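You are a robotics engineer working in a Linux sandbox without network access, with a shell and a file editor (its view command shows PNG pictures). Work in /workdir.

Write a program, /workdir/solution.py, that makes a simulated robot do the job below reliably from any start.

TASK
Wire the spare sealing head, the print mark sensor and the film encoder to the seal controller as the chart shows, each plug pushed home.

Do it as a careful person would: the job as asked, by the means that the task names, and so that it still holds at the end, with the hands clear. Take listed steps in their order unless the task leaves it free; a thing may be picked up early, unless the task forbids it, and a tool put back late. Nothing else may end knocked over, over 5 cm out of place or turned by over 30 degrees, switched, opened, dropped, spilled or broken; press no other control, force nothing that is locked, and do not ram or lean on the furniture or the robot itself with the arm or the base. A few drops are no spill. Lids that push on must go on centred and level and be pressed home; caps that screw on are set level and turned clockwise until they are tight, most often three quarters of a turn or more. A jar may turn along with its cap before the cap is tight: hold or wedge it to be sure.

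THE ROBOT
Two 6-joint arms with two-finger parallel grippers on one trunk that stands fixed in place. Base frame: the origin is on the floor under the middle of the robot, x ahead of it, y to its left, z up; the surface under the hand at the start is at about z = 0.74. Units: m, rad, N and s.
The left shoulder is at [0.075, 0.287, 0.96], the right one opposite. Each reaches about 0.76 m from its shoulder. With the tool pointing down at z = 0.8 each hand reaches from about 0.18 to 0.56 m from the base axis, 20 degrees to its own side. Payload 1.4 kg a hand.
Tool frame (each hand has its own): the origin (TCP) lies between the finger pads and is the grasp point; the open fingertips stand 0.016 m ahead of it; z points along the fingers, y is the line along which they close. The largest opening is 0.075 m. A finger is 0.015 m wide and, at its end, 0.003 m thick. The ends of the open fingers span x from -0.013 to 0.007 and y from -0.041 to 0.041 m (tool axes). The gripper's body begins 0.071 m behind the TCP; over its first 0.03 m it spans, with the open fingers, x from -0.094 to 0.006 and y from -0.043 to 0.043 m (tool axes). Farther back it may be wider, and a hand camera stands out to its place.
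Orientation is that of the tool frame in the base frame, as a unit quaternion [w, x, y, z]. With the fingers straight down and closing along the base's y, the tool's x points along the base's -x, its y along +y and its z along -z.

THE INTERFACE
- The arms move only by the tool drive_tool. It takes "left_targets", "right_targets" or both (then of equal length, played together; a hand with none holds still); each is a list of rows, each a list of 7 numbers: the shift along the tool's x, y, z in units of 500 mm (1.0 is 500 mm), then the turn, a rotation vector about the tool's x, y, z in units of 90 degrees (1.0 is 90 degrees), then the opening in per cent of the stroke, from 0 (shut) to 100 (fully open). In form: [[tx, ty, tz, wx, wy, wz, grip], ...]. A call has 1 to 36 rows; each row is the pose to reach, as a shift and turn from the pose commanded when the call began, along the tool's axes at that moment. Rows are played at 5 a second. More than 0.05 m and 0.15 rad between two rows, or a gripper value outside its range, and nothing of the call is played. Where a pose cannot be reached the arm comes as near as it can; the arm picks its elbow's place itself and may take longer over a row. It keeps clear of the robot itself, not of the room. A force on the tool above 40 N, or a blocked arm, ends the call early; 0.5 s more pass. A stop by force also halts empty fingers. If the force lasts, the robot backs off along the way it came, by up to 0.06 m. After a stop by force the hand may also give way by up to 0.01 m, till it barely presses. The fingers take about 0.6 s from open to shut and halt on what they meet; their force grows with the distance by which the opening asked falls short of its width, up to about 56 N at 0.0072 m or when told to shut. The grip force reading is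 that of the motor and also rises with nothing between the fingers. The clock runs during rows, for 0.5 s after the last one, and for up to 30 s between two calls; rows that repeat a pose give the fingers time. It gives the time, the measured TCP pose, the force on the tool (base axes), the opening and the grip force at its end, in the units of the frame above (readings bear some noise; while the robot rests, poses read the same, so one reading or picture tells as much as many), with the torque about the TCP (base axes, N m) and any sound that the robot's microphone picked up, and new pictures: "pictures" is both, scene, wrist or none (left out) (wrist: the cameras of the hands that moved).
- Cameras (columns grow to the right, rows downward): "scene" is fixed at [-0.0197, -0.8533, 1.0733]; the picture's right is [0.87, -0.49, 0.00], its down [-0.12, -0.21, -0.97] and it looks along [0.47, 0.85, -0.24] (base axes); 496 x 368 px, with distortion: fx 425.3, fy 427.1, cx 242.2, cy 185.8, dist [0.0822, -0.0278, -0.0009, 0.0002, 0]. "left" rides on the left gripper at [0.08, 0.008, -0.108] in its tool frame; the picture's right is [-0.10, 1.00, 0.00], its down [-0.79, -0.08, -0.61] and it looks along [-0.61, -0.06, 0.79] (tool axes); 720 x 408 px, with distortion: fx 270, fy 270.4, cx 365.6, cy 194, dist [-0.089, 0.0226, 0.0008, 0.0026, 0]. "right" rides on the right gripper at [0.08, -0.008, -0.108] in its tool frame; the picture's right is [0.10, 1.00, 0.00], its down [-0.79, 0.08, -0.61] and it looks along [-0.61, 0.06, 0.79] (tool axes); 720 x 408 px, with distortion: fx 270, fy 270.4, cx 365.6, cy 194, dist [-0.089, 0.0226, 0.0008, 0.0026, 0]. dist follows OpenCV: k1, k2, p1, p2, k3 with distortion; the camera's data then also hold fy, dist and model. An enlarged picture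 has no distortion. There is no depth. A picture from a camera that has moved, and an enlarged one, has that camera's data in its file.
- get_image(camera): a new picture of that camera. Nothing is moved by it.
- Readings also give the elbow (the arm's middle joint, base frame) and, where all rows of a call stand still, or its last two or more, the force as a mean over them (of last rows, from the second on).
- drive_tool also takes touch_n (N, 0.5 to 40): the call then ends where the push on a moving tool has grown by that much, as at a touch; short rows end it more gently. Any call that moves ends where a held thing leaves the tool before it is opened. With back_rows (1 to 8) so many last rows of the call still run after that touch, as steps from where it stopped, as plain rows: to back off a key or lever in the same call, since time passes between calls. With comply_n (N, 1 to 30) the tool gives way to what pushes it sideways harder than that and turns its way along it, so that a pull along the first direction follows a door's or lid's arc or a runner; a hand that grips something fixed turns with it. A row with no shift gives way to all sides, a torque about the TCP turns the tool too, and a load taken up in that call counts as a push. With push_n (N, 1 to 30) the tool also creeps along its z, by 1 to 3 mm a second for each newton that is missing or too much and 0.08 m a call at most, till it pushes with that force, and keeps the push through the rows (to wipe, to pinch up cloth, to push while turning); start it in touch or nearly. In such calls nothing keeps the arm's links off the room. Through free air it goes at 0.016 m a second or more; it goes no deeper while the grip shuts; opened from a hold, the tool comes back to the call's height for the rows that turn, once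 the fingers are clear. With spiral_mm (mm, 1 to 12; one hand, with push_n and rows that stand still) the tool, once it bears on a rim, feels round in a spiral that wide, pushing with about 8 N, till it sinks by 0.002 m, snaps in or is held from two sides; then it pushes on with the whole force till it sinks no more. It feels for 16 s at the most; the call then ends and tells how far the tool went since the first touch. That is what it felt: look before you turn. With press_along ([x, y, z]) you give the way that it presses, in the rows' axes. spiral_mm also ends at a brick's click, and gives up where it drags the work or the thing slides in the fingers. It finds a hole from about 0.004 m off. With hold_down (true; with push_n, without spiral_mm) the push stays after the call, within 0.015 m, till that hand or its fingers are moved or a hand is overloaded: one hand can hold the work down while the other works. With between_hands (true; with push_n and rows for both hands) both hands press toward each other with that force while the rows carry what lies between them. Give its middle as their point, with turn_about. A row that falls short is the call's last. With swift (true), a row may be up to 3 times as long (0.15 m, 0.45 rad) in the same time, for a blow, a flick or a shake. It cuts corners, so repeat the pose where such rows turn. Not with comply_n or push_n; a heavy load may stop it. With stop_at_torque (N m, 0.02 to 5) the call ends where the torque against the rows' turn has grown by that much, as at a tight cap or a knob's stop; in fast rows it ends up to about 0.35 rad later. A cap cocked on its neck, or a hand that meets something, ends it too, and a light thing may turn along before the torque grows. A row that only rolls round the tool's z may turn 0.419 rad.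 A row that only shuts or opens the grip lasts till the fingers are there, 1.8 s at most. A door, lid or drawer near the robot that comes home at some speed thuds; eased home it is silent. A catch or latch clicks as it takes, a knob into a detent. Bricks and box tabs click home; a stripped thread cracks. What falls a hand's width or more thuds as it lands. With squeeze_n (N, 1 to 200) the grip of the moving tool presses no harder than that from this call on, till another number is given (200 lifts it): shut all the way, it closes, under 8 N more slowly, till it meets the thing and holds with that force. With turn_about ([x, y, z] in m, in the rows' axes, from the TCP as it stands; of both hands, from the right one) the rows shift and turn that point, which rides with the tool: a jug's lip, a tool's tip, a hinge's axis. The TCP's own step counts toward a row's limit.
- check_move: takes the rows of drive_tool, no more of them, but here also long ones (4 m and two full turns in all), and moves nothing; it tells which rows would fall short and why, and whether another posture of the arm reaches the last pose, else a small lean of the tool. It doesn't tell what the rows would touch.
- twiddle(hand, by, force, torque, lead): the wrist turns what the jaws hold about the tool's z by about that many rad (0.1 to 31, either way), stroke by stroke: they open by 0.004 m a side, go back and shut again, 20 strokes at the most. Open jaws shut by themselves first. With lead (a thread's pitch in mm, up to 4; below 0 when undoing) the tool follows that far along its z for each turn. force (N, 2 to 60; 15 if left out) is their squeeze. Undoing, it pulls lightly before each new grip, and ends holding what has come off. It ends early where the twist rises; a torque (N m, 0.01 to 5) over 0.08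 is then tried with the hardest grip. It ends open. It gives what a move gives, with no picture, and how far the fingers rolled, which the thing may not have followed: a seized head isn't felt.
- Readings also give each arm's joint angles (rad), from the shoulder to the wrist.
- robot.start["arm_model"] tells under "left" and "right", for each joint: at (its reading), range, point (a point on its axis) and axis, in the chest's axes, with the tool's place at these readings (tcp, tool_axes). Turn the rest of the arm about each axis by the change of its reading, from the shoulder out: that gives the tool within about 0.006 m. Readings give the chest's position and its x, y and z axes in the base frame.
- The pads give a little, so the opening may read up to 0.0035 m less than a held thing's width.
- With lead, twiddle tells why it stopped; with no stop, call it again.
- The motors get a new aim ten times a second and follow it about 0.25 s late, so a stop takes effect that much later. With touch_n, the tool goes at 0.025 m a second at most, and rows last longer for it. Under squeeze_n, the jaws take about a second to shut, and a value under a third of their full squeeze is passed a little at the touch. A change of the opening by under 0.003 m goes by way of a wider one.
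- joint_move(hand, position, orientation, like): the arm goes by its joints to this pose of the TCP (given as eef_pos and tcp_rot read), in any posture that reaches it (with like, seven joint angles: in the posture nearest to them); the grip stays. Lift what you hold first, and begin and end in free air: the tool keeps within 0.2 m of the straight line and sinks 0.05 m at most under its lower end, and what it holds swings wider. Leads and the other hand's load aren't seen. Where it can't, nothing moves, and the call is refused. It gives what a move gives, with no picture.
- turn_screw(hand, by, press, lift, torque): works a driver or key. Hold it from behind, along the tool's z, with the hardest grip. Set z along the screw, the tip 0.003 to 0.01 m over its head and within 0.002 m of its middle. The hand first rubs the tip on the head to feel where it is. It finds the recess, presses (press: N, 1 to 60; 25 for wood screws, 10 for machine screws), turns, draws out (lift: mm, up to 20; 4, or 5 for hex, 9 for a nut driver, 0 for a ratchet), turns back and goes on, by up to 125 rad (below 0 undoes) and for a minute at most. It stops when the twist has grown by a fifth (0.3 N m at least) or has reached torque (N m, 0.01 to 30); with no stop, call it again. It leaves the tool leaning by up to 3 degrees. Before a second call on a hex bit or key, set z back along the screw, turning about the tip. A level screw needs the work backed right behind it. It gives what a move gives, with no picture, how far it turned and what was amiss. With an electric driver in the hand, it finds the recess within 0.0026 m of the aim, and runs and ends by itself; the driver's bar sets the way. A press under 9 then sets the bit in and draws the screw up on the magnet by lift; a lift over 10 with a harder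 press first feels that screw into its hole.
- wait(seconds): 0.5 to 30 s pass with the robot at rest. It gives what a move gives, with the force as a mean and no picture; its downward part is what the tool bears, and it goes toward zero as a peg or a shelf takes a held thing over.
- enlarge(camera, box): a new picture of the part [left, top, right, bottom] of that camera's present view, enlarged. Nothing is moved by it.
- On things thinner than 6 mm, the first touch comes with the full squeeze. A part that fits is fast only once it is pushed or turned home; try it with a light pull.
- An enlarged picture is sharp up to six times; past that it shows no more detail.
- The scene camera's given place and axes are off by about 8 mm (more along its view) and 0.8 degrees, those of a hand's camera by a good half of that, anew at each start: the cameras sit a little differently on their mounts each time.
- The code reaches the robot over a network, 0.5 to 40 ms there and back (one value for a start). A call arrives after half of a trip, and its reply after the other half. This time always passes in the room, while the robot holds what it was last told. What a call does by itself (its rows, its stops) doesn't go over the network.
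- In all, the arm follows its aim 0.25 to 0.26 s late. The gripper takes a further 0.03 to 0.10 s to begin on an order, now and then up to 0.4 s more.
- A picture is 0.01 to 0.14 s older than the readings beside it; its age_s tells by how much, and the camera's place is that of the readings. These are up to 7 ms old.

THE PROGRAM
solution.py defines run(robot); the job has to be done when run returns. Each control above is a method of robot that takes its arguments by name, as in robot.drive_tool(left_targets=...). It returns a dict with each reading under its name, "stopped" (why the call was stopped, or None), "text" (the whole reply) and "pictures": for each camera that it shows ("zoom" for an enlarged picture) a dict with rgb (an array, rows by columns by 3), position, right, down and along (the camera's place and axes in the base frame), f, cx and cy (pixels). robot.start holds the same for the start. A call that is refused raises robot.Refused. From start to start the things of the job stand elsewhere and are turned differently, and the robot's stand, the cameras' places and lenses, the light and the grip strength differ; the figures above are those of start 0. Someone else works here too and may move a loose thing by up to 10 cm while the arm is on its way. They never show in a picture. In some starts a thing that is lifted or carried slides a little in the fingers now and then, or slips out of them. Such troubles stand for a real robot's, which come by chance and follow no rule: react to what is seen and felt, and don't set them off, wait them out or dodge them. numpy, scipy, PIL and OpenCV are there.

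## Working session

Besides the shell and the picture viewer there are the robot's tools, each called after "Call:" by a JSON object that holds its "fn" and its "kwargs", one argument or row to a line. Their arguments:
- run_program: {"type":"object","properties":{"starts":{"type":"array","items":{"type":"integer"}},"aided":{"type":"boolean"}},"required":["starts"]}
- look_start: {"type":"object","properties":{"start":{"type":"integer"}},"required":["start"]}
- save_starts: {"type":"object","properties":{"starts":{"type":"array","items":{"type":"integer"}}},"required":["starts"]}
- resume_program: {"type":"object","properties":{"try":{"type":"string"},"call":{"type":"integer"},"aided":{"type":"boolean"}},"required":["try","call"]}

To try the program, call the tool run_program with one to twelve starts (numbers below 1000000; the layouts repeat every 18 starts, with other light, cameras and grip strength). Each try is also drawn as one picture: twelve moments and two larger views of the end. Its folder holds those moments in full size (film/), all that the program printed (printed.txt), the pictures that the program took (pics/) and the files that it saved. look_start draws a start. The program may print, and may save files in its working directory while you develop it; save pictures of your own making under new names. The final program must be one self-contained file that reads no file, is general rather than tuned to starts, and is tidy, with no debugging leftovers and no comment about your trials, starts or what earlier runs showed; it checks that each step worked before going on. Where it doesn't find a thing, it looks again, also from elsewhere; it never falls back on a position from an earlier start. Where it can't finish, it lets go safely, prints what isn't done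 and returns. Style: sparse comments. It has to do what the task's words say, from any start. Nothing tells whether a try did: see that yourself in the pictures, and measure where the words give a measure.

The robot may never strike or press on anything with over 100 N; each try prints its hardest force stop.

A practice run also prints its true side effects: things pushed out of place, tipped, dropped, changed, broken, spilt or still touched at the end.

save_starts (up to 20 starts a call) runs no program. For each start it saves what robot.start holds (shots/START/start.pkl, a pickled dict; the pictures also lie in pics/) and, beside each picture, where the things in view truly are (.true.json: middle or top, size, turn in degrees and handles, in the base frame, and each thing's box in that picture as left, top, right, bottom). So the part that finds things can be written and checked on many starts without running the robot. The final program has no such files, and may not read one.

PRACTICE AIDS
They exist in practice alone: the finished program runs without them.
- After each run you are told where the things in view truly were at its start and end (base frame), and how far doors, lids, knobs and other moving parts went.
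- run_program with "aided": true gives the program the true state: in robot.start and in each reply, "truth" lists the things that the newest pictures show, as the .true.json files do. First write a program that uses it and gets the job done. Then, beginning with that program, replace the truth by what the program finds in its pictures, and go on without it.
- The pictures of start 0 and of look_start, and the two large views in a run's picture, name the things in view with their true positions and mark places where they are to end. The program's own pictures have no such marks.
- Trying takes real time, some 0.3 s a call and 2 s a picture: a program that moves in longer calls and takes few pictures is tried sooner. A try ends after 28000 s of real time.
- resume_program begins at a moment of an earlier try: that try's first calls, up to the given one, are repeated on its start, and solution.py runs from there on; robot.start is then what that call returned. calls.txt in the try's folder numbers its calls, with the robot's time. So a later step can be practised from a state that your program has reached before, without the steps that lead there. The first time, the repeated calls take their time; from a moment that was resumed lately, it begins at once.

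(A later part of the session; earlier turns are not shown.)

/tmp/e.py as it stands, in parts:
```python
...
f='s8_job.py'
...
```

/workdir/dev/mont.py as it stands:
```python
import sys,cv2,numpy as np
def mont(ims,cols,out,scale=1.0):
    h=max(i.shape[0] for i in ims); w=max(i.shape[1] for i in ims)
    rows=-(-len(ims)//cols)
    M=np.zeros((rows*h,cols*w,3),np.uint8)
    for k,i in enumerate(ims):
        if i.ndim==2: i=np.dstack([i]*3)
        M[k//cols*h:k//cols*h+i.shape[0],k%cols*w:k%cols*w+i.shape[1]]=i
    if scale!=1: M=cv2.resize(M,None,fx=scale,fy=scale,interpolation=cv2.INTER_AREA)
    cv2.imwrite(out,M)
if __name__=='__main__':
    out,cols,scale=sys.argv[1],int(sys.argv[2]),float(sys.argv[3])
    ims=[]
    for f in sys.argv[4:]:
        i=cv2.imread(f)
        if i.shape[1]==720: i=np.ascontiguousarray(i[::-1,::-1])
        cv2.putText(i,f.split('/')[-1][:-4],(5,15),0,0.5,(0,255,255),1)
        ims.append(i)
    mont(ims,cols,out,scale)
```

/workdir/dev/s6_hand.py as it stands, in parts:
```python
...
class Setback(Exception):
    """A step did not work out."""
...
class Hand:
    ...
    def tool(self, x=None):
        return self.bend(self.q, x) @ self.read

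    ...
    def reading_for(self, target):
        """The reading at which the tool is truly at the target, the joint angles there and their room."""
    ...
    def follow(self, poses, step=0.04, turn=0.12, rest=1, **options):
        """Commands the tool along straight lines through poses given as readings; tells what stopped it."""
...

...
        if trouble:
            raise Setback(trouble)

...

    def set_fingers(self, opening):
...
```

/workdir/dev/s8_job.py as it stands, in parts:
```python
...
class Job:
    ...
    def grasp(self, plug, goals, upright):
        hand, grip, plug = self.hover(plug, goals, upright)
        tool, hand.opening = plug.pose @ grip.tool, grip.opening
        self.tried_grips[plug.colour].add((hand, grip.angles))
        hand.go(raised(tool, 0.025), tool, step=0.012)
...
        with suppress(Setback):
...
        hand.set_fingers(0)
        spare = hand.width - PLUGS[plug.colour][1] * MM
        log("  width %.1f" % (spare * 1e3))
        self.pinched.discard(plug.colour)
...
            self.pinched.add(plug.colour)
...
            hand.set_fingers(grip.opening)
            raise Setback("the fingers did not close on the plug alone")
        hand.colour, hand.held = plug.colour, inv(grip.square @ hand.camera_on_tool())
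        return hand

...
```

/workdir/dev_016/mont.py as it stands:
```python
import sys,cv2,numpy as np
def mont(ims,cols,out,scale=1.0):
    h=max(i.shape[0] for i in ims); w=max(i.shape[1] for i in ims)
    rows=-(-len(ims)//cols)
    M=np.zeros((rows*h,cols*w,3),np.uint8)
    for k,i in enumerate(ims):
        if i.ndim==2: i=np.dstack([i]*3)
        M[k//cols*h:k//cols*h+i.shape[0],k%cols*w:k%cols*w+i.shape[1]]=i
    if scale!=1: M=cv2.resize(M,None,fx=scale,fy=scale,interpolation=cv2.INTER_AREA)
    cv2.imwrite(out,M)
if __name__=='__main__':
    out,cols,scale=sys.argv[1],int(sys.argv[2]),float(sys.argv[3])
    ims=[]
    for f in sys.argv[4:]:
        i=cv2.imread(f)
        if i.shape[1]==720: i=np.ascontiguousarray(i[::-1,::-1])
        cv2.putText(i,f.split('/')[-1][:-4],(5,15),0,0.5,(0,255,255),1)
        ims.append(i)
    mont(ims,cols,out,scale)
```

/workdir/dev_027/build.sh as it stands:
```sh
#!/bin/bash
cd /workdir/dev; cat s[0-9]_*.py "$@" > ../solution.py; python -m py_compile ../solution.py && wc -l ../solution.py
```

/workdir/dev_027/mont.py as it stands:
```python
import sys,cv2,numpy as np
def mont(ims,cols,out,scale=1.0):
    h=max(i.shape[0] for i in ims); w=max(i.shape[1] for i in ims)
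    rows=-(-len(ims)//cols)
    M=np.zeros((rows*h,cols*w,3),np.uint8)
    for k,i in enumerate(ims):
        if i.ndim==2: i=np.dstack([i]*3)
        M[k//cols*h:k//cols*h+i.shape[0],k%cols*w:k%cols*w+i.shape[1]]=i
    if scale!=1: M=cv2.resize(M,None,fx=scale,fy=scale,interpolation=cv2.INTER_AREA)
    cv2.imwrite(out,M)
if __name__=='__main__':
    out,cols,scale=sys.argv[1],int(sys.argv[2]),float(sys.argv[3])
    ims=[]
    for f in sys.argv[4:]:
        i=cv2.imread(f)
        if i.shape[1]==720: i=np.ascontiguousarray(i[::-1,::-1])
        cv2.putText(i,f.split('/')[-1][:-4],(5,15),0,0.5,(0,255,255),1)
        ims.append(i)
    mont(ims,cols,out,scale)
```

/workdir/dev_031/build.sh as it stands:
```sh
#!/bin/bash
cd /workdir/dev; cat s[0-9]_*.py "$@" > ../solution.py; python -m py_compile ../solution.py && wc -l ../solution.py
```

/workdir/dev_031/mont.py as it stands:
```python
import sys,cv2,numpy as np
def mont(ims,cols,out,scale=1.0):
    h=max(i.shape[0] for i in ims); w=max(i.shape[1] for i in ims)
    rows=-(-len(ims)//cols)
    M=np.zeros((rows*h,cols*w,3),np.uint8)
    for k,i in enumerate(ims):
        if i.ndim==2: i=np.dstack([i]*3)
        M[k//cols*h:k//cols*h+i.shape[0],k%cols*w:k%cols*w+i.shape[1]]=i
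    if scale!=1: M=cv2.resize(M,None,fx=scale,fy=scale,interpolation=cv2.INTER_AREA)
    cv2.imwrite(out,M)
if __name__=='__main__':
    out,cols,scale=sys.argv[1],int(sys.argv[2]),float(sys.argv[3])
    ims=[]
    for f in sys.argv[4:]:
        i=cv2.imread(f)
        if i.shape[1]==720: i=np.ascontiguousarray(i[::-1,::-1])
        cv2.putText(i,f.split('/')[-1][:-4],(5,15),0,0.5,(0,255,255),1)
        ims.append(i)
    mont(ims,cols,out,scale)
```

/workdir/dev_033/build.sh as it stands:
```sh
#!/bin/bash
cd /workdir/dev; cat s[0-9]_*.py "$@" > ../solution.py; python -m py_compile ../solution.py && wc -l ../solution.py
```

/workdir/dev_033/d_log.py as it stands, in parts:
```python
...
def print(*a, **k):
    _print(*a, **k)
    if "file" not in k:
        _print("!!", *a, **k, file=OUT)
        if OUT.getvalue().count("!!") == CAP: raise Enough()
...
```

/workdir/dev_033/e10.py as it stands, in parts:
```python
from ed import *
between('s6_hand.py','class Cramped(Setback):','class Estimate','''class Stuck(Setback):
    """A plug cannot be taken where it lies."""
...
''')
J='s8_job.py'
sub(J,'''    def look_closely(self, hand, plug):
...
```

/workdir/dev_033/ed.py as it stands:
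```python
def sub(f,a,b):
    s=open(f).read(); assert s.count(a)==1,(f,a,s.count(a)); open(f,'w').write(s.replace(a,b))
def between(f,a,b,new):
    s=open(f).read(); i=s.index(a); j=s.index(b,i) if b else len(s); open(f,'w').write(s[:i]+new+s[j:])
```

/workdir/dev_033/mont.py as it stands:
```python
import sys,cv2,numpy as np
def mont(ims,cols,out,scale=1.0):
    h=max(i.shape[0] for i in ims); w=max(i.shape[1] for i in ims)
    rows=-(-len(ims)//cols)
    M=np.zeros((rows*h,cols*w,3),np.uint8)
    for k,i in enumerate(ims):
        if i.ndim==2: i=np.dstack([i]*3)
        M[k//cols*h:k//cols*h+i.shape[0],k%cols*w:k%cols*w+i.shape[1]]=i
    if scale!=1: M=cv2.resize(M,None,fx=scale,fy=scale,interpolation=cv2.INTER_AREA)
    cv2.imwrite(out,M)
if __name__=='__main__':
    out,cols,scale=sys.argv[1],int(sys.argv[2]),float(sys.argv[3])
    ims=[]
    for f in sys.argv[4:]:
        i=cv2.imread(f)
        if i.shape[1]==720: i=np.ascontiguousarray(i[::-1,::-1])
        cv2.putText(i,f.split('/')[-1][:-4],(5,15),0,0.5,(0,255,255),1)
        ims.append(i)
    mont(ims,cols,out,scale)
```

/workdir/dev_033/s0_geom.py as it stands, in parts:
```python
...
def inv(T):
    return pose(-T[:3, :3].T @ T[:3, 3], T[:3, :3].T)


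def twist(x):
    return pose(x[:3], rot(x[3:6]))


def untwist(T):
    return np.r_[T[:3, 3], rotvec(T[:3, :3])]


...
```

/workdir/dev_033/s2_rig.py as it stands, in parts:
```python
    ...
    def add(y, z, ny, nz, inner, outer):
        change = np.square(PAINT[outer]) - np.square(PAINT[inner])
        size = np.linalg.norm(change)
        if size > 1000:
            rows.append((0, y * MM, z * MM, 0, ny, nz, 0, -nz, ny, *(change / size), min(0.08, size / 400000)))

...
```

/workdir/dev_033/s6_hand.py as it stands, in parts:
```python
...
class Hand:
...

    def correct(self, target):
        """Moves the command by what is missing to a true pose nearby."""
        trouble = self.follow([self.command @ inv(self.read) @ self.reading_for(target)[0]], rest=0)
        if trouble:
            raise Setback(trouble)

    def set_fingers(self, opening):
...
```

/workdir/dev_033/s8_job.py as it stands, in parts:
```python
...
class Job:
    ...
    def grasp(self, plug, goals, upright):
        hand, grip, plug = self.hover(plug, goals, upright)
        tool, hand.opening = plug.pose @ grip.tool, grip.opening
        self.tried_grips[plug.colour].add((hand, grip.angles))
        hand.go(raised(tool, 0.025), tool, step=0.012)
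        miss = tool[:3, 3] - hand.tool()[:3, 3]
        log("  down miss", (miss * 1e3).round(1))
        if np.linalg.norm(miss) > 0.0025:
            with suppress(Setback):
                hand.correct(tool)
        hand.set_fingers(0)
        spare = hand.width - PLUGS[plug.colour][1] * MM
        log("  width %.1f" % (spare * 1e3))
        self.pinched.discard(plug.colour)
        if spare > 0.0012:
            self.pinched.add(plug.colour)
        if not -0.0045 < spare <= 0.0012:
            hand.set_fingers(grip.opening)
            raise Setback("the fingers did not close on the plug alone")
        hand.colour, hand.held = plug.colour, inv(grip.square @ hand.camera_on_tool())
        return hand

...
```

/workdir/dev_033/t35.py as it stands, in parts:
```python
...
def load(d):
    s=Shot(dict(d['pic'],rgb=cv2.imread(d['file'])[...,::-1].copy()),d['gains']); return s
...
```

```bash
cd /workdir/dev; cat > e_edit.py <<'E'
from ed import *
sub('s6_hand.py','''    def correct(self, target):
        """Moves the command by what is missing to a true pose nearby."""
        trouble = self.follow([self.command @ inv(self.read) @ self.reading_for(target)[0]], rest=0)
        if trouble:
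            raise Setback(trouble)
''','''    def correct(self, target, share=1.0):
        """Moves the command by what is missing to a true pose nearby, or by a share of it."""
        missing = untwist(inv(self.read) @ self.reading_for(target)[0])
        trouble = self.follow([self.command @ twist(share * missing)], rest=0)
        if trouble:
            raise Setback(trouble)

    def ease_to(self, target, step):
        """Makes up a miss by nudges of at most that length; a long one overshoots when the joints slip."""
        miss = np.linalg.norm(target[:3, 3] - self.tool()[:3, 3])
        for _ in range(int(miss / step) + 1):
            if miss > 0.0025:
                self.correct(target, min(1, step / miss))
                miss = np.linalg.norm(target[:3, 3] - self.tool()[:3, 3])
                log("  eased", ((target[:3, 3] - self.tool()[:3, 3]) * 1e3).round(1))
''')
sub('s8_job.py','''        miss = tool[:3, 3] - hand.tool()[:3, 3]
        log("  down miss", (miss * 1e3).round(1))
        if np.linalg.norm(miss) > 0.0025:
            with suppress(Setback):
                hand.correct(tool)
''','''        log("  down miss", ((tool[:3, 3] - hand.tool()[:3, 3]) * 1e3).round(1))
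        with suppress(Setback):
            hand.ease_to(tool, step=0.0025 if grip.high else 0.03)
''')
sub('s8_job.py','''        if spare > 0.0012:
            self.pinched.add(plug.colour)
        if not -0.0045 < spare <= 0.0012:''','''        if spare > 0.0004:
            self.pinched.add(plug.colour)
        if not -0.0045 < spare <= 0.0004:''')
E
python e_edit.py; grep -n "def twist" -A6 s0_geom.py; grep -n "def untwist" -A4 s0_geom.py; diff -r ../dev_033 . | grep -v "^Only" | head -70
```

```text
42:def twist(x):
43-    return pose(x[:3], rot(x[3:6]))
44-
45-
46-def untwist(T):
47-    return np.r_[T[:3, 3], rotvec(T[:3, :3])]
48-
46:def untwist(T):
47-    return np.r_[T[:3, 3], rotvec(T[:3, :3])]
48-
49-
50-def flat(x, y, z, yaw):
diff -r ../dev_033/s6_hand.py ./s6_hand.py
175,177c175,178
<     def correct(self, target):
<         """Moves the command by what is missing to a true pose nearby."""
<         trouble = self.follow([self.command @ inv(self.read) @ self.reading_for(target)[0]], rest=0)
---
>     def correct(self, target, share=1.0):
>         """Moves the command by what is missing to a true pose nearby, or by a share of it."""
>         missing = untwist(inv(self.read) @ self.reading_for(target)[0])
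>         trouble = self.follow([self.command @ twist(share * missing)], rest=0)
179a181,189
> 
>     def ease_to(self, target, step):
>         """Makes up a miss by nudges of at most that length; a long one overshoots when the joints slip."""
>         miss = np.linalg.norm(target[:3, 3] - self.tool()[:3, 3])
>         for _ in range(int(miss / step) + 1):
>             if miss > 0.0025:
>                 self.correct(target, min(1, step / miss))
>                 miss = np.linalg.norm(target[:3, 3] - self.tool()[:3, 3])
>                 log("  eased", ((target[:3, 3] - self.tool()[:3, 3]) * 1e3).round(1))
diff -r ../dev_033/s8_job.py ./s8_job.py
188,192c188,190
<         miss = tool[:3, 3] - hand.tool()[:3, 3]
<         log("  down miss", (miss * 1e3).round(1))
<         if np.linalg.norm(miss) > 0.0025:
<             with suppress(Setback):
<                 hand.correct(tool)
---
>         log("  down miss", ((tool[:3, 3] - hand.tool()[:3, 3]) * 1e3).round(1))
>         with suppress(Setback):
>             hand.ease_to(tool, step=0.0025 if grip.high else 0.03)
197c195
<         if spare > 0.0012:
---
>         if spare > 0.0004:
199c197
<         if not -0.0045 < spare <= 0.0012:
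---
>         if not -0.0045 < spare <= 0.0004:
```

```bash
cd /workdir/dev; ./build.sh d_log.py; for r in 033_start70021 033_start70062 026_start5061; do echo $r; ls ../runs/$r/pics | grep png | sed 's/.png//' | tr '\n' ' ' | sed 's/_left/L/g;s/_right/R/g;s/_zoom/z/g'; echo; done
```

```text
1631 ../solution.py
033_start70021
000L 000R 000_scene 002L 003z 005L 006z 007z 010R 011z 013R 014z 015z 019L 020R 024L 025z 036L 037R 042R 043z 049R 050z 053R 054z 058R 059z 067R 068z 074L 075R 079R 080z 087L 088z 105L 106R 110L 111z 115L 116z 119L 120z 126L 127R 130L 131z 137L 138z 140L 141z 143L 144z 150L 151z 157L 158z 163L 164R 167L 168z 172L 173z 175L 176z 181L 182z 188L 189z 194L 195R 197L 198z 203L 204z 206L 207z 211L 212z 219L 220z 224L 225R 228R 229z 239L 240R 243R 244z 248R 249z 252R 253z 255R 256z 262R 263z 267L 268R 271R 272z 276R 277z 279R 280z 286R 287z 294R 295z 299L 300R 302R 303z 309R 310z 312R 313z 315R 316z 319R 320z 323R 324z 332R 333z 337R 338z 345R 346z 350L 351R 353R 354z 359R 360z 362R 363z 367R 368z 370R 371z 377R 378z 384L 385z 386z 388L 389z 390z 393R 394z 395z 397R 398z 399z 
033_start70062
000L 000R 000_scene 002L 003z 005L 006z 007z 010R 011z 013R 014z 015z 019L 020R 025R 026z 033R 034z 036R 037z 041R 042z 049R 050z 057L 058R 062L 063z 070L 071z 073L 074z 081L 082z 089L 090z 092L 093z 100L 101z 105L 106z 112L 113z 119L 120z 127L 128z 134L 135R 138L 139z 149L 150R 154R 155z 161R 162z 164R 165z 171R 172z 179R 180z 189L 190R 193L 194z 199L 200z 202L 203z 205L 206z 213L 214z 218L 219z 225L 226z 231L 232R 235L 236z 241L 242z 244L 245z 249L 250z 257L 258z 262L 263R 266R 267z 276L 277R 280R 281z 291L 292R 295R 296z 300R 301z 303R 304z 308R 309z 311R 312z 319R 320z 324L 325R 327R 328z 332R 333z 336R 337z 342R 343z 349R 350z 354L 355R 358R 359z 364R 365z 367R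 368z 370R 371z 377R 378z 382L 383R 386R 387z 392R 393z 395R 396z 400R 401z 404R 405z 412R 413z 418L 419z 420z 422L 423z 424z 427R 428z 429z 431R 432z 433z 
026_start5061
000L 000R 000_scene 002L 003z 005L 006z 007z 010R 011z 013R 014z 015z 019L 020R 024L 025z 038L 039R 042L 043z 049L 050z 053L 054z 058L 059z 064L 065z 070L 071z 079L 080z 085L 086R 090L 091z 097L 098z 101L 102z 106L 107z 114L 115z 121L 122R 125L 126z 132L 133z 135L 136z 142L 143z 150L 151z 155L 156R 159L 160z 164L 165z 167L 168z 175L 176R 179L 180z 185L 186z 188L 189z 192L 193z 200L 201z 204L 205z 212L 213z 217L 218R 221R 222z 233L 234R 236R 237z 247L 248R 251R 252z 257R 258z 260R 261z 265R 266z 273R 274z 278L 279R 282R 283z 287R 288z 290R 291z 295R 296z 303R 304z 308L 309R 311R 312z 317R 318z 321R 322z 327R 328z 334R 335z 339L 340R 343R 344z 348R 349z 351R 352z 358R 359z 366R 367z 372L 373z 374z 376L 377z 378z 381R 382z 383z 385R 386z 387z 
```

Call:
{"fn": "run_program", "kwargs": {
  "starts": [70143,429,5289,90015,70021,70062,70103,5061]
}}

```text
start 70143: the program ran to its end; ended at 502 s after 363 calls; force stops 0; side effects: none; picture: runs/034_start70143/film.png
truly, at the start (base frame, m): green probe lead middle [0.462, -0.11, 0.743]; green plug middle [0.463, 0.116, 0.747], turned 0.0 degrees; green plug middle [0.461, -0.337, 0.747], turned 180.0 degrees; red heater lead middle [0.374, -0.019, 0.743]; red plug middle [0.404, 0.208, 0.748], turned -5.0 degrees; red plug middle [0.337, -0.246, 0.748], turned 170.0 degrees; blue encoder lead middle [0.314, -0.119, 0.743]; blue plug middle [0.311, 0.107, 0.747], turned 1.0 degrees; blue plug middle [0.316, -0.346, 0.747], turned -179.0 degrees; yellow eye lead middle [0.407, -0.102, 0.743]; yellow plug middle [0.418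, 0.12, 0.747], turned 4.0 degrees; yellow plug middle [0.391, -0.325, 0.747], turned 179.0 degrees
truly, at the end (base frame, m): green probe lead middle [0.445, 0.142, 0.759]; green plug middle [0.51, 0.165, 0.778], turned -90.0 degrees; green plug middle [0.51, 0.045, 0.778], turned -90.0 degrees; red heater lead middle [0.407, 0.104, 0.758]; red plug middle [0.513, 0.235, 0.778], turned -90.0 degrees; red plug middle [0.512, -0.025, 0.778], turned -90.0 degrees; blue encoder lead middle [0.409, -0.236, 0.763]; blue plug middle [0.509, -0.095, 0.778], turned -90.0 degrees; blue plug middle [0.509, -0.375, 0.778], turned -90.0 degrees; yellow eye lead middle [0.39, -0.214, 0.756]; yellow plug middle [0.508, -0.165, 0.778], turned -90.0 degrees; yellow plug middle [0.508, -0.272, 0.778], turned -90.0 degrees
Setback: the socket is not seen.
seated 8 steps 12 t 502 real 1093

start 429: the program ran to its end; ended at 518 s after 396 calls; force stops 0; side effects: none; picture: runs/034_start429/film.png
truly, at the start (base frame, m): green probe lead middle [0.462, -0.11, 0.743]; green plug middle [0.463, 0.116, 0.747], turned 0.0 degrees; green plug middle [0.461, -0.337, 0.747], turned 180.0 degrees; red heater lead middle [0.374, -0.019, 0.743]; red plug middle [0.404, 0.208, 0.748], turned -5.0 degrees; red plug middle [0.337, -0.246, 0.748], turned 170.0 degrees; blue encoder lead middle [0.314, -0.119, 0.743]; blue plug middle [0.311, 0.107, 0.747], turned 1.0 degrees; blue plug middle [0.316, -0.346, 0.747], turned -179.0 degrees; yellow eye lead middle [0.407, -0.102, 0.743]; yellow plug middle [0.418, 0.12, 0.747], turned 4.0 degrees; yellow plug middle [0.391, -0.325, 0.747], turned 179.0 degrees
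truly, at the end (base frame, m): green probe lead middle [0.391, 0.119, 0.758]; green plug middle [0.51, 0.165, 0.778], turned -90.0 degrees; green plug middle [0.51, 0.045, 0.778], turned -90.0 degrees; red heater lead middle [0.406, 0.103, 0.758]; red plug middle [0.512, 0.235, 0.778], turned -90.0 degrees; red plug middle [0.512, -0.025, 0.778], turned -90.0 degrees; blue encoder lead middle [0.41, -0.236, 0.763]; blue plug middle [0.509, -0.095, 0.778], turned -90.0 degrees; blue plug middle [0.509, -0.375, 0.778], turned -90.0 degrees; yellow eye lead middle [0.39, -0.216, 0.756]; yellow plug middle [0.508, -0.165, 0.778], turned -90.0 degrees; yellow plug middle [0.508, -0.272, 0.778], turned -90.0 degrees
seated 8 steps 11 t 517 real 1142

start 5289: the program ran to its end; ended at 526 s after 410 calls; force stops 0; side effects: none; picture: runs/034_start5289/film.png
truly, at the start (base frame, m): green probe lead middle [0.462, -0.11, 0.743]; green plug middle [0.463, 0.116, 0.747], turned 0.0 degrees; green plug middle [0.461, -0.337, 0.747], turned 180.0 degrees; red heater lead middle [0.374, -0.019, 0.743]; red plug middle [0.404, 0.208, 0.748], turned -5.0 degrees; red plug middle [0.337, -0.246, 0.748], turned 170.0 degrees; blue encoder lead middle [0.314, -0.119, 0.743]; blue plug middle [0.311, 0.107, 0.747], turned 1.0 degrees; blue plug middle [0.316, -0.346, 0.747], turned -179.0 degrees; yellow eye lead middle [0.407, -0.102, 0.743]; yellow plug middle [0.418, 0.12, 0.747], turned 4.0 degrees; yellow plug middle [0.391, -0.325, 0.747], turned 179.0 degrees
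truly, at the end (base frame, m): green probe lead middle [0.391, 0.119, 0.758]; green plug middle [0.51, 0.165, 0.778], turned -90.0 degrees; green plug middle [0.51, 0.045, 0.778], turned -90.0 degrees; red heater lead middle [0.406, 0.104, 0.758]; red plug middle [0.512, 0.235, 0.778], turned -90.0 degrees; red plug middle [0.512, -0.025, 0.778], turned -90.0 degrees; blue encoder lead middle [0.41, -0.236, 0.763]; blue plug middle [0.509, -0.095, 0.778], turned -90.0 degrees; blue plug middle [0.509, -0.375, 0.778], turned -90.0 degrees; yellow eye lead middle [0.39, -0.216, 0.756]; yellow plug middle [0.508, -0.165, 0.778], turned -90.0 degrees; yellow plug middle [0.508, -0.272, 0.778], turned -90.0 degrees
seated 8 steps 11 t 526 real 1152

start 90015: the program ran to its end; ended at 472 s after 319 calls; force stops 0; side effects: none; picture: runs/034_start90015/film.png
truly, at the start (base frame, m): green probe lead middle [0.462, -0.11, 0.743]; green plug middle [0.463, 0.116, 0.747], turned 0.0 degrees; green plug middle [0.461, -0.337, 0.747], turned 180.0 degrees; red heater lead middle [0.374, -0.019, 0.743]; red plug middle [0.404, 0.208, 0.748], turned -5.0 degrees; red plug middle [0.337, -0.246, 0.748], turned 170.0 degrees; blue encoder lead middle [0.314, -0.119, 0.743]; blue plug middle [0.311, 0.107, 0.747], turned 1.0 degrees; blue plug middle [0.316, -0.346, 0.747], turned -179.0 degrees; yellow eye lead middle [0.407, -0.102, 0.743]; yellow plug middle [0.418, 0.12, 0.747], turned 4.0 degrees; yellow plug middle [0.391, -0.325, 0.747], turned 179.0 degrees
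truly, at the end (base frame, m): green probe lead middle [0.391, 0.113, 0.758]; green plug middle [0.51, 0.165, 0.778], turned -90.0 degrees; green plug middle [0.51, 0.045, 0.778], turned -90.0 degrees; red heater lead middle [0.407, 0.104, 0.758]; red plug middle [0.513, 0.235, 0.778], turned -90.0 degrees; red plug middle [0.512, -0.025, 0.778], turned -90.0 degrees; blue encoder lead middle [0.41, -0.236, 0.762]; blue plug middle [0.509, -0.095, 0.778], turned -90.0 degrees; blue plug middle [0.509, -0.375, 0.778], turned -90.0 degrees; yellow eye lead middle [0.39, -0.216, 0.756]; yellow plug middle [0.508, -0.165, 0.778], turned -90.0 degrees; yellow plug middle [0.508, -0.272, 0.778], turned -90.0 degrees
seated 8 steps 11 t 472 real 1017

start 70021: the program ran to its end; ended at 473 s after 351 calls; force stops 0; side effects: none; picture: runs/034_start70021/film.png
truly, at the start (base frame, m): green probe lead middle [0.41, 0.036, 0.743]; green plug middle [0.374, 0.261, 0.747], turned 6.0 degrees; green plug middle [0.446, -0.189, 0.747], turned -171.0 degrees; red heater lead middle [0.385, 0.062, 0.745]; red plug middle [0.431, 0.286, 0.748], turned -11.0 degrees; red plug middle [0.343, -0.163, 0.748], turned 170.0 degrees; blue encoder lead middle [0.303, -0.179, 0.743]; blue plug middle [0.266, 0.044, 0.747], turned 9.0 degrees; blue plug middle [0.34, -0.403, 0.747], turned -171.0 degrees; yellow eye lead middle [0.355, -0.086, 0.743]; yellow plug middle [0.348, 0.138, 0.747], turned 2.0 degrees; yellow plug middle [0.364, -0.311, 0.747], turned -178.0 degrees
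truly, at the end (base frame, m): green probe lead middle [0.354, 0.134, 0.757]; green plug middle [0.46, 0.165, 0.778], turned -90.0 degrees; green plug middle [0.46, 0.045, 0.778], turned -90.0 degrees; red heater lead middle [0.356, 0.104, 0.759]; red plug middle [0.463, 0.235, 0.778], turned -90.0 degrees; red plug middle [0.462, -0.025, 0.778], turned -90.0 degrees; blue encoder lead middle [0.36, -0.236, 0.762]; blue plug middle [0.459, -0.095, 0.778], turned -90.0 degrees; blue plug middle [0.459, -0.375, 0.778], turned -90.0 degrees; yellow eye lead middle [0.34, -0.217, 0.756]; yellow plug middle [0.458, -0.166, 0.778], turned -89.0 degrees; yellow plug middle [0.458, -0.272, 0.778], turned -90.0 degrees
seated 8 steps 11 t 473 real 1021

start 70062: the program ran to its end; ended at 588 s after 423 calls; force stops 0; side effects: none; picture: runs/034_start70062/film.png
truly, at the start (base frame, m): green probe lead middle [0.396, -0.063, 0.743]; green plug middle [0.364, 0.162, 0.747], turned 9.0 degrees; green plug middle [0.433, -0.287, 0.747], turned -170.0 degrees; red heater lead middle [0.335, 0.012, 0.743]; red plug middle [0.344, 0.241, 0.748], turned -2.0 degrees; red plug middle [0.304, -0.215, 0.748], turned 168.0 degrees; blue encoder lead middle [0.274, -0.168, 0.743]; blue plug middle [0.291, 0.058, 0.747], turned -4.0 degrees; blue plug middle [0.256, -0.394, 0.747], turned 176.0 degrees; yellow eye lead middle [0.349, -0.209, 0.743]; yellow plug middle [0.361, 0.016, 0.747], turned -2.0 degrees; yellow plug middle [0.333, -0.433, 0.747], turned 176.0 degrees
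truly, at the end (base frame, m): green probe lead middle [0.412, 0.021, 0.761]; green plug middle [0.46, 0.115, 0.778], turned -90.0 degrees; green plug middle [0.46, -0.005, 0.778], turned -90.0 degrees; red heater lead middle [0.357, 0.054, 0.758]; red plug middle [0.463, 0.185, 0.778], turned -90.0 degrees; red plug middle [0.462, -0.075, 0.778], turned -90.0 degrees; blue encoder lead middle [0.36, -0.286, 0.763]; blue plug middle [0.459, -0.145, 0.778], turned -90.0 degrees; blue plug middle [0.459, -0.425, 0.778], turned -90.0 degrees; yellow eye lead middle [0.34, -0.266, 0.756]; yellow plug middle [0.458, -0.215, 0.778], turned -90.0 degrees; yellow plug middle [0.458, -0.322, 0.778], turned -90.0 degrees
Setback: the plug does not go in.
seated 8 steps 12 t 588 real 1224

start 70103: the program ran to its end; ended at 440 s after 325 calls; force stops 0; side effects: none; picture: runs/034_start70103/film.png
truly, at the start (base frame, m): green probe lead middle [0.412, 0.109, 0.743]; green plug middle [0.393, 0.335, 0.747], turned 6.0 degrees; green plug middle [0.45, -0.113, 0.747], turned -164.0 degrees; red heater lead middle [0.301, 0.038, 0.743]; red plug middle [0.293, 0.267, 0.748], turned 2.0 degrees; red plug middle [0.309, -0.192, 0.748], turned -178.0 degrees; blue encoder lead middle [0.334, -0.136, 0.743]; blue plug middle [0.345, 0.09, 0.747], turned -3.0 degrees; blue plug middle [0.324, -0.362, 0.747], turned 177.0 degrees; yellow eye lead middle [0.429, -0.135, 0.743]; yellow plug middle [0.449, 0.088, 0.747], turned -3.0 degrees; yellow plug middle [0.408, -0.358, 0.747], turned 177.0 degrees
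truly, at the end (base frame, m): green probe lead middle [0.34, 0.159, 0.757]; green plug middle [0.46, 0.215, 0.778], turned -90.0 degrees; green plug middle [0.46, 0.095, 0.778], turned -90.0 degrees; red heater lead middle [0.355, 0.154, 0.762]; red plug middle [0.463, 0.285, 0.778], turned -90.0 degrees; red plug middle [0.462, 0.025, 0.778], turned -90.0 degrees; blue encoder lead middle [0.36, -0.186, 0.762]; blue plug middle [0.459, -0.045, 0.778], turned -90.0 degrees; blue plug middle [0.459, -0.325, 0.778], turned -90.0 degrees; yellow eye lead middle [0.34, -0.168, 0.756]; yellow plug middle [0.457, -0.116, 0.778], turned -89.0 degrees; yellow plug middle [0.458, -0.222, 0.778], turned -90.0 degrees
seated 8 steps 10 t 440 real 965

start 5061: the program ran to its end; ended at 461 s after 324 calls; force stops 0; side effects: none; picture: runs/034_start5061/film.png
truly, at the start (base frame, m): green probe lead middle [0.438, 0.156, 0.743]; green plug middle [0.44, 0.383, 0.747], turned 0.0 degrees; green plug middle [0.439, -0.071, 0.747], turned -178.0 degrees; red heater lead middle [0.344, 0.144, 0.743]; red plug middle [0.356, 0.373, 0.748], turned -3.0 degrees; red plug middle [0.331, -0.086, 0.748], turned 177.0 degrees; blue encoder lead middle [0.3, -0.01, 0.743]; blue plug middle [0.289, 0.216, 0.747], turned 3.0 degrees; blue plug middle [0.312, -0.237, 0.747], turned -177.0 degrees; yellow eye lead middle [0.409, -0.043, 0.743]; yellow plug middle [0.382, 0.18, 0.747], turned 8.0 degrees; yellow plug middle [0.444, -0.266, 0.747], turned -172.0 degrees
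truly, at the end (base frame, m): green probe lead middle [0.341, 0.214, 0.758]; green plug middle [0.46, 0.265, 0.778], turned -90.0 degrees; green plug middle [0.46, 0.145, 0.778], turned -90.0 degrees; red heater lead middle [0.36, 0.202, 0.758]; red plug middle [0.462, 0.335, 0.778], turned -90.0 degrees; red plug middle [0.462, 0.075, 0.778], turned -90.0 degrees; blue encoder lead middle [0.36, -0.136, 0.763]; blue plug middle [0.459, 0.005, 0.778], turned -90.0 degrees; blue plug middle [0.459, -0.275, 0.778], turned -90.0 degrees; yellow eye lead middle [0.34, -0.117, 0.756]; yellow plug middle [0.458, -0.065, 0.778], turned -90.0 degrees; yellow plug middle [0.458, -0.172, 0.778], turned -90.0 degrees
seated 8 steps 11 t 461 real 985
```

```bash
cd /workdir; for r in runs/034_start*; do echo == $r; grep -A6 "grip.* H" $r/trace.txt | grep -E "grip|down miss|eased|width|held.*hold" | cut -c1-150; done
```

```text
== runs/034_start429
#89   grip 2.3 right y24 l0 t30 H59
#90   down miss [-1.3 -0.4 -2. ]
#91   width -1.2
#94     held 0.64 [ 7.4 -0.4 -1. ] mm [ 0.1  0.6 -0.6] deg#94   hold [-35.6   0.1  16.1] mm [-0.1 -0.6  0.6] deg room 14.8
== runs/034_start5061
#35   grip 0.9 left y0 l0 t30 H32
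#36   down miss [-0.2  2.3 -3.3]
#37   eased [-0.7 -0.2 -0.6]
#38   width -1.0
#41     held 0.71 [-0.6 -0.1 -1.2] mm [-0.7  0.2 -0.2] deg#41   hold [-27.5  -0.2  17.5] mm [ 0.8 -0.2  0.2] deg room 7.2
#67   grip 0.9 left y0 l0 t30 H50
#68   down miss [-0.1  0.7 -4.2]
#69   eased [ 0.4 -0.1 -0.6]
#70   width -1.4
#73     held 0.75 [ 0.4  0.  -0.4] mm [0.3 0.2 0.1] deg#73   hold [-28.5   0.1  15.7] mm [-0.3 -0.3 -0.1] deg room 7.7
== runs/034_start5289
#35   grip 0.9 left y0 l0 t30 H32
#36   down miss [-1.6  1.6 -3.3]
#37   eased [-0.2  0.7 -1.5]
#38   width -1.4
#41     held 0.72 [ 0.  -0.1 -2. ] mm [-0.1  3.6 -0.1] deg#41   hold [-29.1   0.   16.6] mm [ 0.1 -3.7  0.1] deg room 10.3
#107   grip 3.1 left y12 l0 t30 H53
#108   down miss [ 0.  -0.7 -3.3]
#109   eased [-0.5  0.4 -2.1]
#110   width -1.2
#113     held 0.72 [4.3 0.2 0.7] mm [-1.   0.2  0.6] deg#113   hold [-32.3  -0.1  14.7] mm [ 1.  -0.2 -0.6] deg room 11.2
== runs/034_start70021
#100   grip 0.9 left y0 l0 t30 H50
#101   down miss [-1.8 -0.2 -2. ]
#102   eased [-0.5  0.3  0. ]
#103   width -1.2
#106     held 0.78 [ 0.4 -0.1 -0.3] mm [ 0.5  3.3 -0.1] deg#106   hold [-29.3   0.2  14.1] mm [-0.5 -3.3  0.1] deg room 9.7
== runs/034_start70062
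#51   grip 0.9 left y0 l0 t30 H50
#52   down miss [-3.9  0.2 -3.8]
#53   eased [-0.3  0.2  0.3]
#54   width -1.4
#57     held 0.83 [-0.5  0.  -1.8] mm [ 0.5 -1.1  0.1] deg#57   hold [-27.2   0.2  17.8] mm [-0.5  1.1 -0.1] deg room 6.4
== runs/034_start70103
== runs/034_start70143
#35   grip 0.9 left y0 l0 t30 H32
#36   down miss [-1.7  0.8 -4.4]
#37   eased [ 0.1  0.2 -1.1]
#38   width -1.3
#41     held 0.73 [-0.2 -0.2 -3.2] mm [-0.7  3.8 -0.6] deg#41   hold [-29.1  -0.3  17.8] mm [ 0.8 -3.8  0.6] deg room 10.5
#65   grip 3.1 left y24 l0 t30 H59
#66   down miss [-1.9  0.7 -5.4]
#67   eased [-1.4  0.3 -2.5]
#68   eased [ 0.5 -0.2  0.9]
#69   width -0.4
#72     held 0.79 [ 7.1 -2.5  1.7] mm [-0.3 -0.5 -5.5] deg#72   hold [-35.   -0.9  14. ] mm [0.3 0.5 5.5] deg room 11.7
== runs/034_start90015
#91   grip 2.3 right y24 l0 t30 H59
#92   down miss [-0.8 -0.2 -1.8]
#93   width -1.0
#96     held 0.74 [ 6.7 -1.6 -0.8] mm [ 0.   0.3 -3.2] deg#96   hold [-34.8  -0.3  16. ] mm [-0.  -0.3  3.2] deg room 13.1
```

```bash
cd /workdir; for r in 034_start70143 034_start70062; do echo == $r; grep -B32 -A3 '!!' runs/$r/trace.txt | cut -c1-200; done
```

```text
== 034_start70143
#251     held 0.54 [ 0.2  0.1 -0.1] mm [ 0. -0.  0.] deg#251  rig tip [-2.7  0.2  0.6] [ 0.1 -0.1 -0.1]
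#253     press [3.5] tip 4.0 
#254     press [6] tip 6.4 
#255     press [9] tip 10.5 
#256     press [12, 20, 20, 20, 0] tip 12.5 snap
#258     held 0.51 [-0.2  0.   0.4] mm [ 0.1 -0.5  0.1] deg#258  rig tip [13.  -0.2  0.5] [ 0.5 -0.5 -0.2]
#263 survey y(96,-484,-72) b(180,-403,-90) 
#263 STEP connect -212 t=384
#266   close 0.91 1 [ 0.5 -4.1  0.9] mm [ 0.1 -0.2 -1.6] deg
#266   grip 0.0 right y0 l0 t30  31
#267   down miss [-1.5 -1.7 -1.6]
#268   eased [ 0.9 -0.3  0.7]
#269   width -1.0
#272     held 0.60 [-0.5 -0.1  0.5] mm [-0.5 -0.1 -0. ] deg#272   hold [-27.5  -0.   10.5] mm [0.5 0.1 0. ] deg room 5.7
#275     held 0.58 [-0.4 -0.1  0.1] mm [ 0.   0.1 -0.1] deg#275  rig tip [-16.5  -0.6   1.7] [-0.1  0.  -0.3]
#275   hold [-27.1  -0.   10.4] mm [0.5 0.  0.2] deg room 5.3
#278     held 0.60 [-0.2 -0.1  0.2] mm [ 0.  -0.1 -0.1] deg#278  rig tip [-4.7  0.   1.3] [-0.2 -0.3  0. ]
#283     held 0.60 [-0.1 -0.   0.1] mm [ 0.  -0.1  0. ] deg#283  rig tip [-3.8  0.2 -0.2] [0.  0.2 0.1]
#285     press [3.5] tip 2.4 
#286     press [6] tip 3.3 
#287     press [9] tip 5.3 
#288     press [12, 20, 20, 20, 0] tip 9.2 snap
#290     held 0.58 [-0.1  0.   0.1] mm [ 0.1 -0.   0.1] deg#290  rig tip [ 9.5 -0.   0.6] [0.1 0.1 0. ]
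#295 survey b(196,-337,-72) 
#295 STEP connect -314.7 t=423
#298   close 0.90 1 [ 0.8 -3.   0.7] mm [ 0.1  0.6 -0.7] deg
#298   grip 0.0 right y0 l0 t30  32
#299   down miss [-1.4  0.3 -1.2]
#300   width -0.8
#303     held 0.64 [-1.1 -0.1 -1.1] mm [ 0.7 -0.5 -0.5] deg#303   hold [-26.8   0.   12.2] mm [-0.7  0.5  0.5] deg room 4.4
#306     held 0.57 [ 0.1 -0.1 -0.1] mm [-0.   0.  -0.4] deg#306  rig tip [-16.8   0.2   0.3] [ 0.3  0.3 -0.6]
#306   hold [-26.9  -0.   12.3] mm [-0.7  0.4  0.9] deg room 4.4
#309     held 0.62 [-0.4 -0.1  0.2] mm [-0.1  0.   0. ] deg!! Setback: the socket is not seen.
#316 survey b(74,-317,-23) 
#316 STEP connect -314.7 t=450
#319   close 0.85 1 [-0.1 -3.  -0.7] mm [ 0.4  0.2 -1.5] deg
== 034_start70062
#98   eased [0.3 0.3 1.5]
#99   width -1.0
#102     held 0.61 [0.4 0.  0.4] mm [-0.9  0.4  0.4] deg#102   hold [-28.5  -0.   10.8] mm [ 1.  -0.4 -0.4] deg room 6.9
#105     held 0.70 [-0.2  0.  -0. ] mm [0.1 0.1 0.1] deg#105  rig tip [-18.7   2.7   2.1] [0.2 0.1 0.7]
#105   hold [-28.4   0.   10.8] mm [ 0.9 -0.5 -0.6] deg room 6.8
#112     held 0.66 [ 0.   0.  -0.1] mm [ 0.   0.2 -0. ] deg#112  rig tip [-2.5  0.1  2.1] [ 0.1  0.1 -0.2]
#119     held 0.66 [ 0.1 -0.   0. ] mm [-0.1 -0.1 -0.1] deg#119  rig tip [-2.8 -0.3  0.9] [ 0.2 -0.1 -0.3]
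#121     press [3.5] tip 2.5 
#122     press [6] tip 3.9 
#123     press [9] tip 5.4 
#124     press [12, 20, 20, 20, 0] tip 2.1 
#126     held 0.59 [ 0.1  0.1 -0.1] mm [-0.1  0.  -0. ] deg#126  rig tip [0. 2. 0.] [-0.7  1.5  1.2]
#128     press [0] tip -12.8 
#131     held 0.66 [-0.1 -0.1  0.1] mm [ 0.  -0.1 -0. ] deg#131  rig tip [-13.5  -5.2  -5.9] [-0.3  0.5 -0.1]
#131   hold [-28.5  -0.1  10.8] mm [ 1.  -0.5 -0.5] deg room 6.9
#138     held 0.68 [-0.1 -0.   0. ] mm [ 0.1  0.  -0.1] deg#138  rig tip [-6.5  0.  -3.1] [-0.1  0.5 -0.1]
#141     held 0.63 [-0.1 -0.   0. ] mm [ 0. -0.  0.] deg#141  rig tip [-6.4  0.1 -0.3] [-0.2  0.3 -0. ]
#143     press [3.5] tip 1.6 
#144     press [6] tip 2.9 
#145     press [9] tip 3.9 
#147     press [0] tip -13.9 
#150     held 0.66 [-0.1  0.   0. ] mm [0. 0. 0.] deg#150  rig tip [-15.2  -3.4  -7.2] [-0.5  0.5 -0.2]
#150   hold [-28.3  -0.1  10.8] mm [ 0.8 -0.5 -0.4] deg room 6.8
#157     held 0.66 [ 0.2 -0.  -0.1] mm [ 0.1  0.1 -0.1] deg#157  rig tip [-2.7  0.1  3.4] [ 0.2 -0.1 -0.1]
#162     held 0.65 [ 0.1 -0.   0.1] mm [-0.  -0.2 -0. ] deg#162  rig tip [-4.6  0.5  0.5] [ 0.1 -0.2  0.1]
#167     held 0.63 [-0.1 -0.  -0. ] mm [ 0.1 -0.   0. ] deg#167  rig tip [-5.7 -0.3 -0.7] [0.  0.1 0.2]
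#169     press [3.5] tip 1.7 
#170     press [6] tip 3.0 
#171     press [9] tip 4.1 
#172     press [12, 20, 20, 20, 0] tip 1.2 
#174     held 0.61 [ 0.1  0.  -0.1] mm [-0.   0.1 -0. ] deg#174  rig tip [-0.2  3.8  0.8] [-0.5  2.   1.1]
#176     press [0] tip -13.2 
!! Setback: the plug does not go in.
#185 survey b(183,168,84) y(141,-326,-90) b(217,-284,-96) g(72,293,36) r(125,392,78) y(112,125,84) 
#185 STEP connect 225 t=273
#188   close 0.69 1 [-5.7  1.4  1.4] mm [-10.7   0.5   2.3] deg
```

```bash
cd /workdir/dev; cat > t43.py <<'E'
import sys,glob,pickle,json,numpy as np
def picnum(run,i):
    L=pickle.load(open(f'/workdir/runs/{run}/log.pkl','rb'))
    files=sorted(glob.glob(f'/workdir/runs/{run}/pics/*.png'),key=lambda f:int(f.split('/')[-1].split('_')[0]))
    files=[f for f in files if not f.split('/')[-1].startswith('000')]
    idx=[k for k,l in enumerate(L) if k and l[0] in('get_image','enlarge')]
    return {k:f.split('/')[-1] for k,f in zip(idx,files) if abs(k-i)<6}
if __name__=='__main__': print(picnum(sys.argv[1],int(sys.argv[2])))
E
python t43.py 034_start70143 309; cat replay.py | head -60; cat s2_rig.py | head -120
```

```text
{305: '341_right.png', 306: '342_zoom.png', 308: '344_right.png', 309: '345_zoom.png'}
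from lib import *
from lib import _d
class Fake:
    def __init__(s,start): s.start=start
import json
def truth(i):
    T={}
    for f in glob.glob(f'/workdir/shots/{i}/pics/*.true.json'):
        for t in json.load(open(f))['things']:
            if t['name'].endswith('plug'): T[t['name'].split()[0],round(t['centre'][1],2)]=t
    out={c:[] for c in COLOURS}
    for (c,_),t in sorted(T.items(),key=lambda kv:-kv[0][1]):
        out[c].append(true_pose(t))
    return out
def true_pose(t):
    c=t['name'].split()[0]; half=(PLUGS[c][0]+12+PLUGS[c][3])/2
    return flat(*t['centre'],(t['yaw']+90)*DEG)@pose(((half-PLUGS[c][3])*MM,0,0))
def hands(i):
    L=survey_log(i); est=Estimate(); est.x=pickle.load(open(f'{_d}/est{i}.pkl','rb')); Hs={}
    f=f'{_d}/mount{i}.pkl'; M=pickle.load(open(f,'rb')) if os.path.exists(f) else {}
    for j,h in enumerate(HANDS):
        H=Hand(Fake(L[0][2]),h,est); o=L[1][2]; H.note(o)
        if h not in M:
            w=Shot(dict(o['pictures'][h],rgb=np.max([L[k][2]['pictures'][h]['rgb'] for k in (0,1,4)],0)))
            M[h]=find_mount(w,Shot(L[2+j][2]['pictures']['zoom']),H.given,H.width)
        H.mount=M[h]; Hs[h]=H
    pickle.dump(M,open(f,'wb'))
    return L,est,Hs


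# ---------------------------------------------------------------- the devices

# The rig's frame lies on the controller's face at socket height: x into it, y to the left, z up. Sizes in mm.
SOCKET_Z = 37.5
PAINT = {"red": (160, 35, 35), "green": (40, 105, 55), "blue": (40, 75, 150), "yellow": (185, 140, 30),
         "white": (165, 163, 158), "plate": (140, 140, 140), "grey": (95, 97, 100), "black": (35, 35, 35)}
DEVICES = {
    "head": dict(paint="red", y=260, half=74, top=60, sockets={"red": 295, "green": 225}),
    "controller": dict(paint="white", y=0, half=146, top=40,
                       sockets={"green": 105, "red": 35, "blue": -35, "yellow": -105}),
    "sensor": dict(paint="black", y=-212, half=34, top=60, sockets={"yellow": -212}),
    "encoder": dict(paint="grey", y=-314.7, half=38, top=65, sockets={"blue": -314.7}),
}
HOLES = {"red": ((-9.5, 9.5), 3.1), "green": ((0,), 2.4), "yellow": ((0,), 3.45)}
SLOT = (6.8, 4.85)


def face_edges():
    """Edge points of the faces: places, outward and tangent directions, colour steps, least sizes."""
    rows = []

    def add(y, z, ny, nz, inner, outer):
        change = np.square(PAINT[outer]) - np.square(PAINT[inner])
        size = np.linalg.norm(change)
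        if size > 1000:
            rows.append((0, y * MM, z * MM, 0, ny, nz, 0, -nz, ny, *(change / size), min(0.08, size / 400000)))

    def oblong(y, half, low, high, inner, below, beside, above, inset=0.0):
        for t in np.linspace(inset + 1 - half, half - inset - 1, int(half * 0.6) + 1):
            if below:
                add(y + t, low, 0, -1, inner, below)
            if above:
                add(y + t, high, 0, 1, inner, above)
        for t in np.linspace(low + inset + 1, high - inset - 1, int((high - low) * 0.4) + 1):
            for side in (-1, 1):
                add(y + side * half, t, side, 0, inner, beside)

    for device in DEVICES.values():
        body = device["paint"]
        for colour, y in device["sockets"].items():
            oblong(y, 24, -15.8, 16.1, "plate", body, body, None, 2.5)
            oblong(y, 28, 18.2, 21.2, colour, body, body, "white")
            oblong(y, 28, 21.2, 33.85, "white", None, body, body)
            if colour == "blue":
                oblong(y, SLOT[0], -SLOT[1], SLOT[1], "black", "plate", "plate", "plate")
                continue
            centres, radius = HOLES[colour]
            for centre in centres:
                for a in np.arange(12) * 30 * DEG:
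                    add(y + centre + radius * np.cos(a), radius * np.sin(a), np.cos(a), np.sin(a), "black", "plate")
    rows = np.array(rows)
    return rows[:, :3], rows[:, 3:9].reshape(-1, 2, 3), rows[:, 9:12], rows[:, 12]


def relief(image, valid):
    """Local contrast of a face drawn at 2 mm a pixel, with the colours stressed."""
    image, valid = np.log(image + 12), valid.astype(np.float32)
    image = (image + 2 * (image - image.mean(2, keepdims=True))) * valid[..., None]
    fine, coarse = (cv2.GaussianBlur(image, (0, 0), s) / (cv2.GaussianBlur(valid, (0, 0), s)[..., None] + 1e-4)
                    for s in (1, 5))
    return (fine - coarse) * valid[..., None]


def face_drawing(device):
    y, z = np.meshgrid(np.arange(device["half"], -device["half"], -0.5) - 0.25, np.arange(36, -36, -0.5) - 0.25)
    image = np.zeros(y.shape + (3,), np.float32) + np.float32(PAINT[device["paint"]])
    for colour, middle in device["sockets"].items():
        d = np.abs(y + device["y"] - middle)
        image[(d < 24) & (np.abs(z) < 16)] = PAINT["plate"]
        image[(d < 28) & (z > 18) & (z < 34)] = PAINT["white"]
        image[(d < 28) & (z > 18) & (z < 21)] = PAINT[colour]
        image[(d < (13 if colour == "yellow" else 23)) & (z > 23) & (z < 31)] = PAINT["grey"]
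        if colour == "blue":
            image[(d < SLOT[0]) & (np.abs(z) < SLOT[1])] = PAINT["black"]
        else:
            image[np.hypot(d - HOLES[colour][0][-1], z) < HOLES[colour][1]] = PAINT["black"]
    image = cv2.resize(image, None, fx=0.25, fy=0.25, interpolation=cv2.INTER_AREA)
    return relief(image, np.ones(image.shape[:2]))


FACE_POINTS, FACE_WAYS, FACE_STEPS, FACE_LEAST = face_edges()
DRAWINGS = {name: face_drawing(device) for name, device in DEVICES.items()}


def match_face(shot, name, guess, wide, high):
    """Slides a device's face within its plane; gives the best likeness and the rig's pose in the camera."""
    drawing = DRAWINGS[name]
    rows, columns = drawing.shape[0] + 2 * high, drawing.shape[1] + 2 * wide
    y, z = np.meshgrid(DEVICES[name]["y"] + columns - 1 - 2 * np.arange(columns), rows - 1 - 2 * np.arange(rows))
    at = shot.pixels(apply(guess, np.stack([0 * y, y, z], -1) * MM))
    view = relief(shot.sample(at), shot.open_at(at))
    view += np.random.default_rng(0).normal(0, 0.02, view.shape).astype(np.float32)
    _, likeness, _, (i, j) = cv2.minMaxLoc(cv2.matchTemplate(view, drawing, cv2.TM_CCOEFF_NORMED))
    return likeness, guess @ pose((0, 2 * (wide - i) * MM, 2 * (high - j) * MM))
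```

```bash
cd /workdir/dev; python - <<'E'
import subprocess,cv2,numpy as np,glob
from mont import mont
ims=[]
for run,ns in (('034_start70143',(341,342,344,345)),('033_start70021',(223,)),('026_start5061',(167,168))):
    for n in ns:
        f=glob.glob(f'/workdir/runs/{run}/pics/{n:03d}_*.png')
        if not f: continue
        im=np.ascontiguousarray(cv2.imread(f[0])[::-1,::-1]); im=cv2.resize(im,(720,408),interpolation=cv2.INTER_AREA)
        cv2.putText(im,run+' '+f[0].split('/')[-1][:-4],(5,15),0,0.5,(0,255,255),1); ims.append(im)
mont(ims,2,'/workdir/my/m.png',1.0)
E
```

```text
(no output)
```

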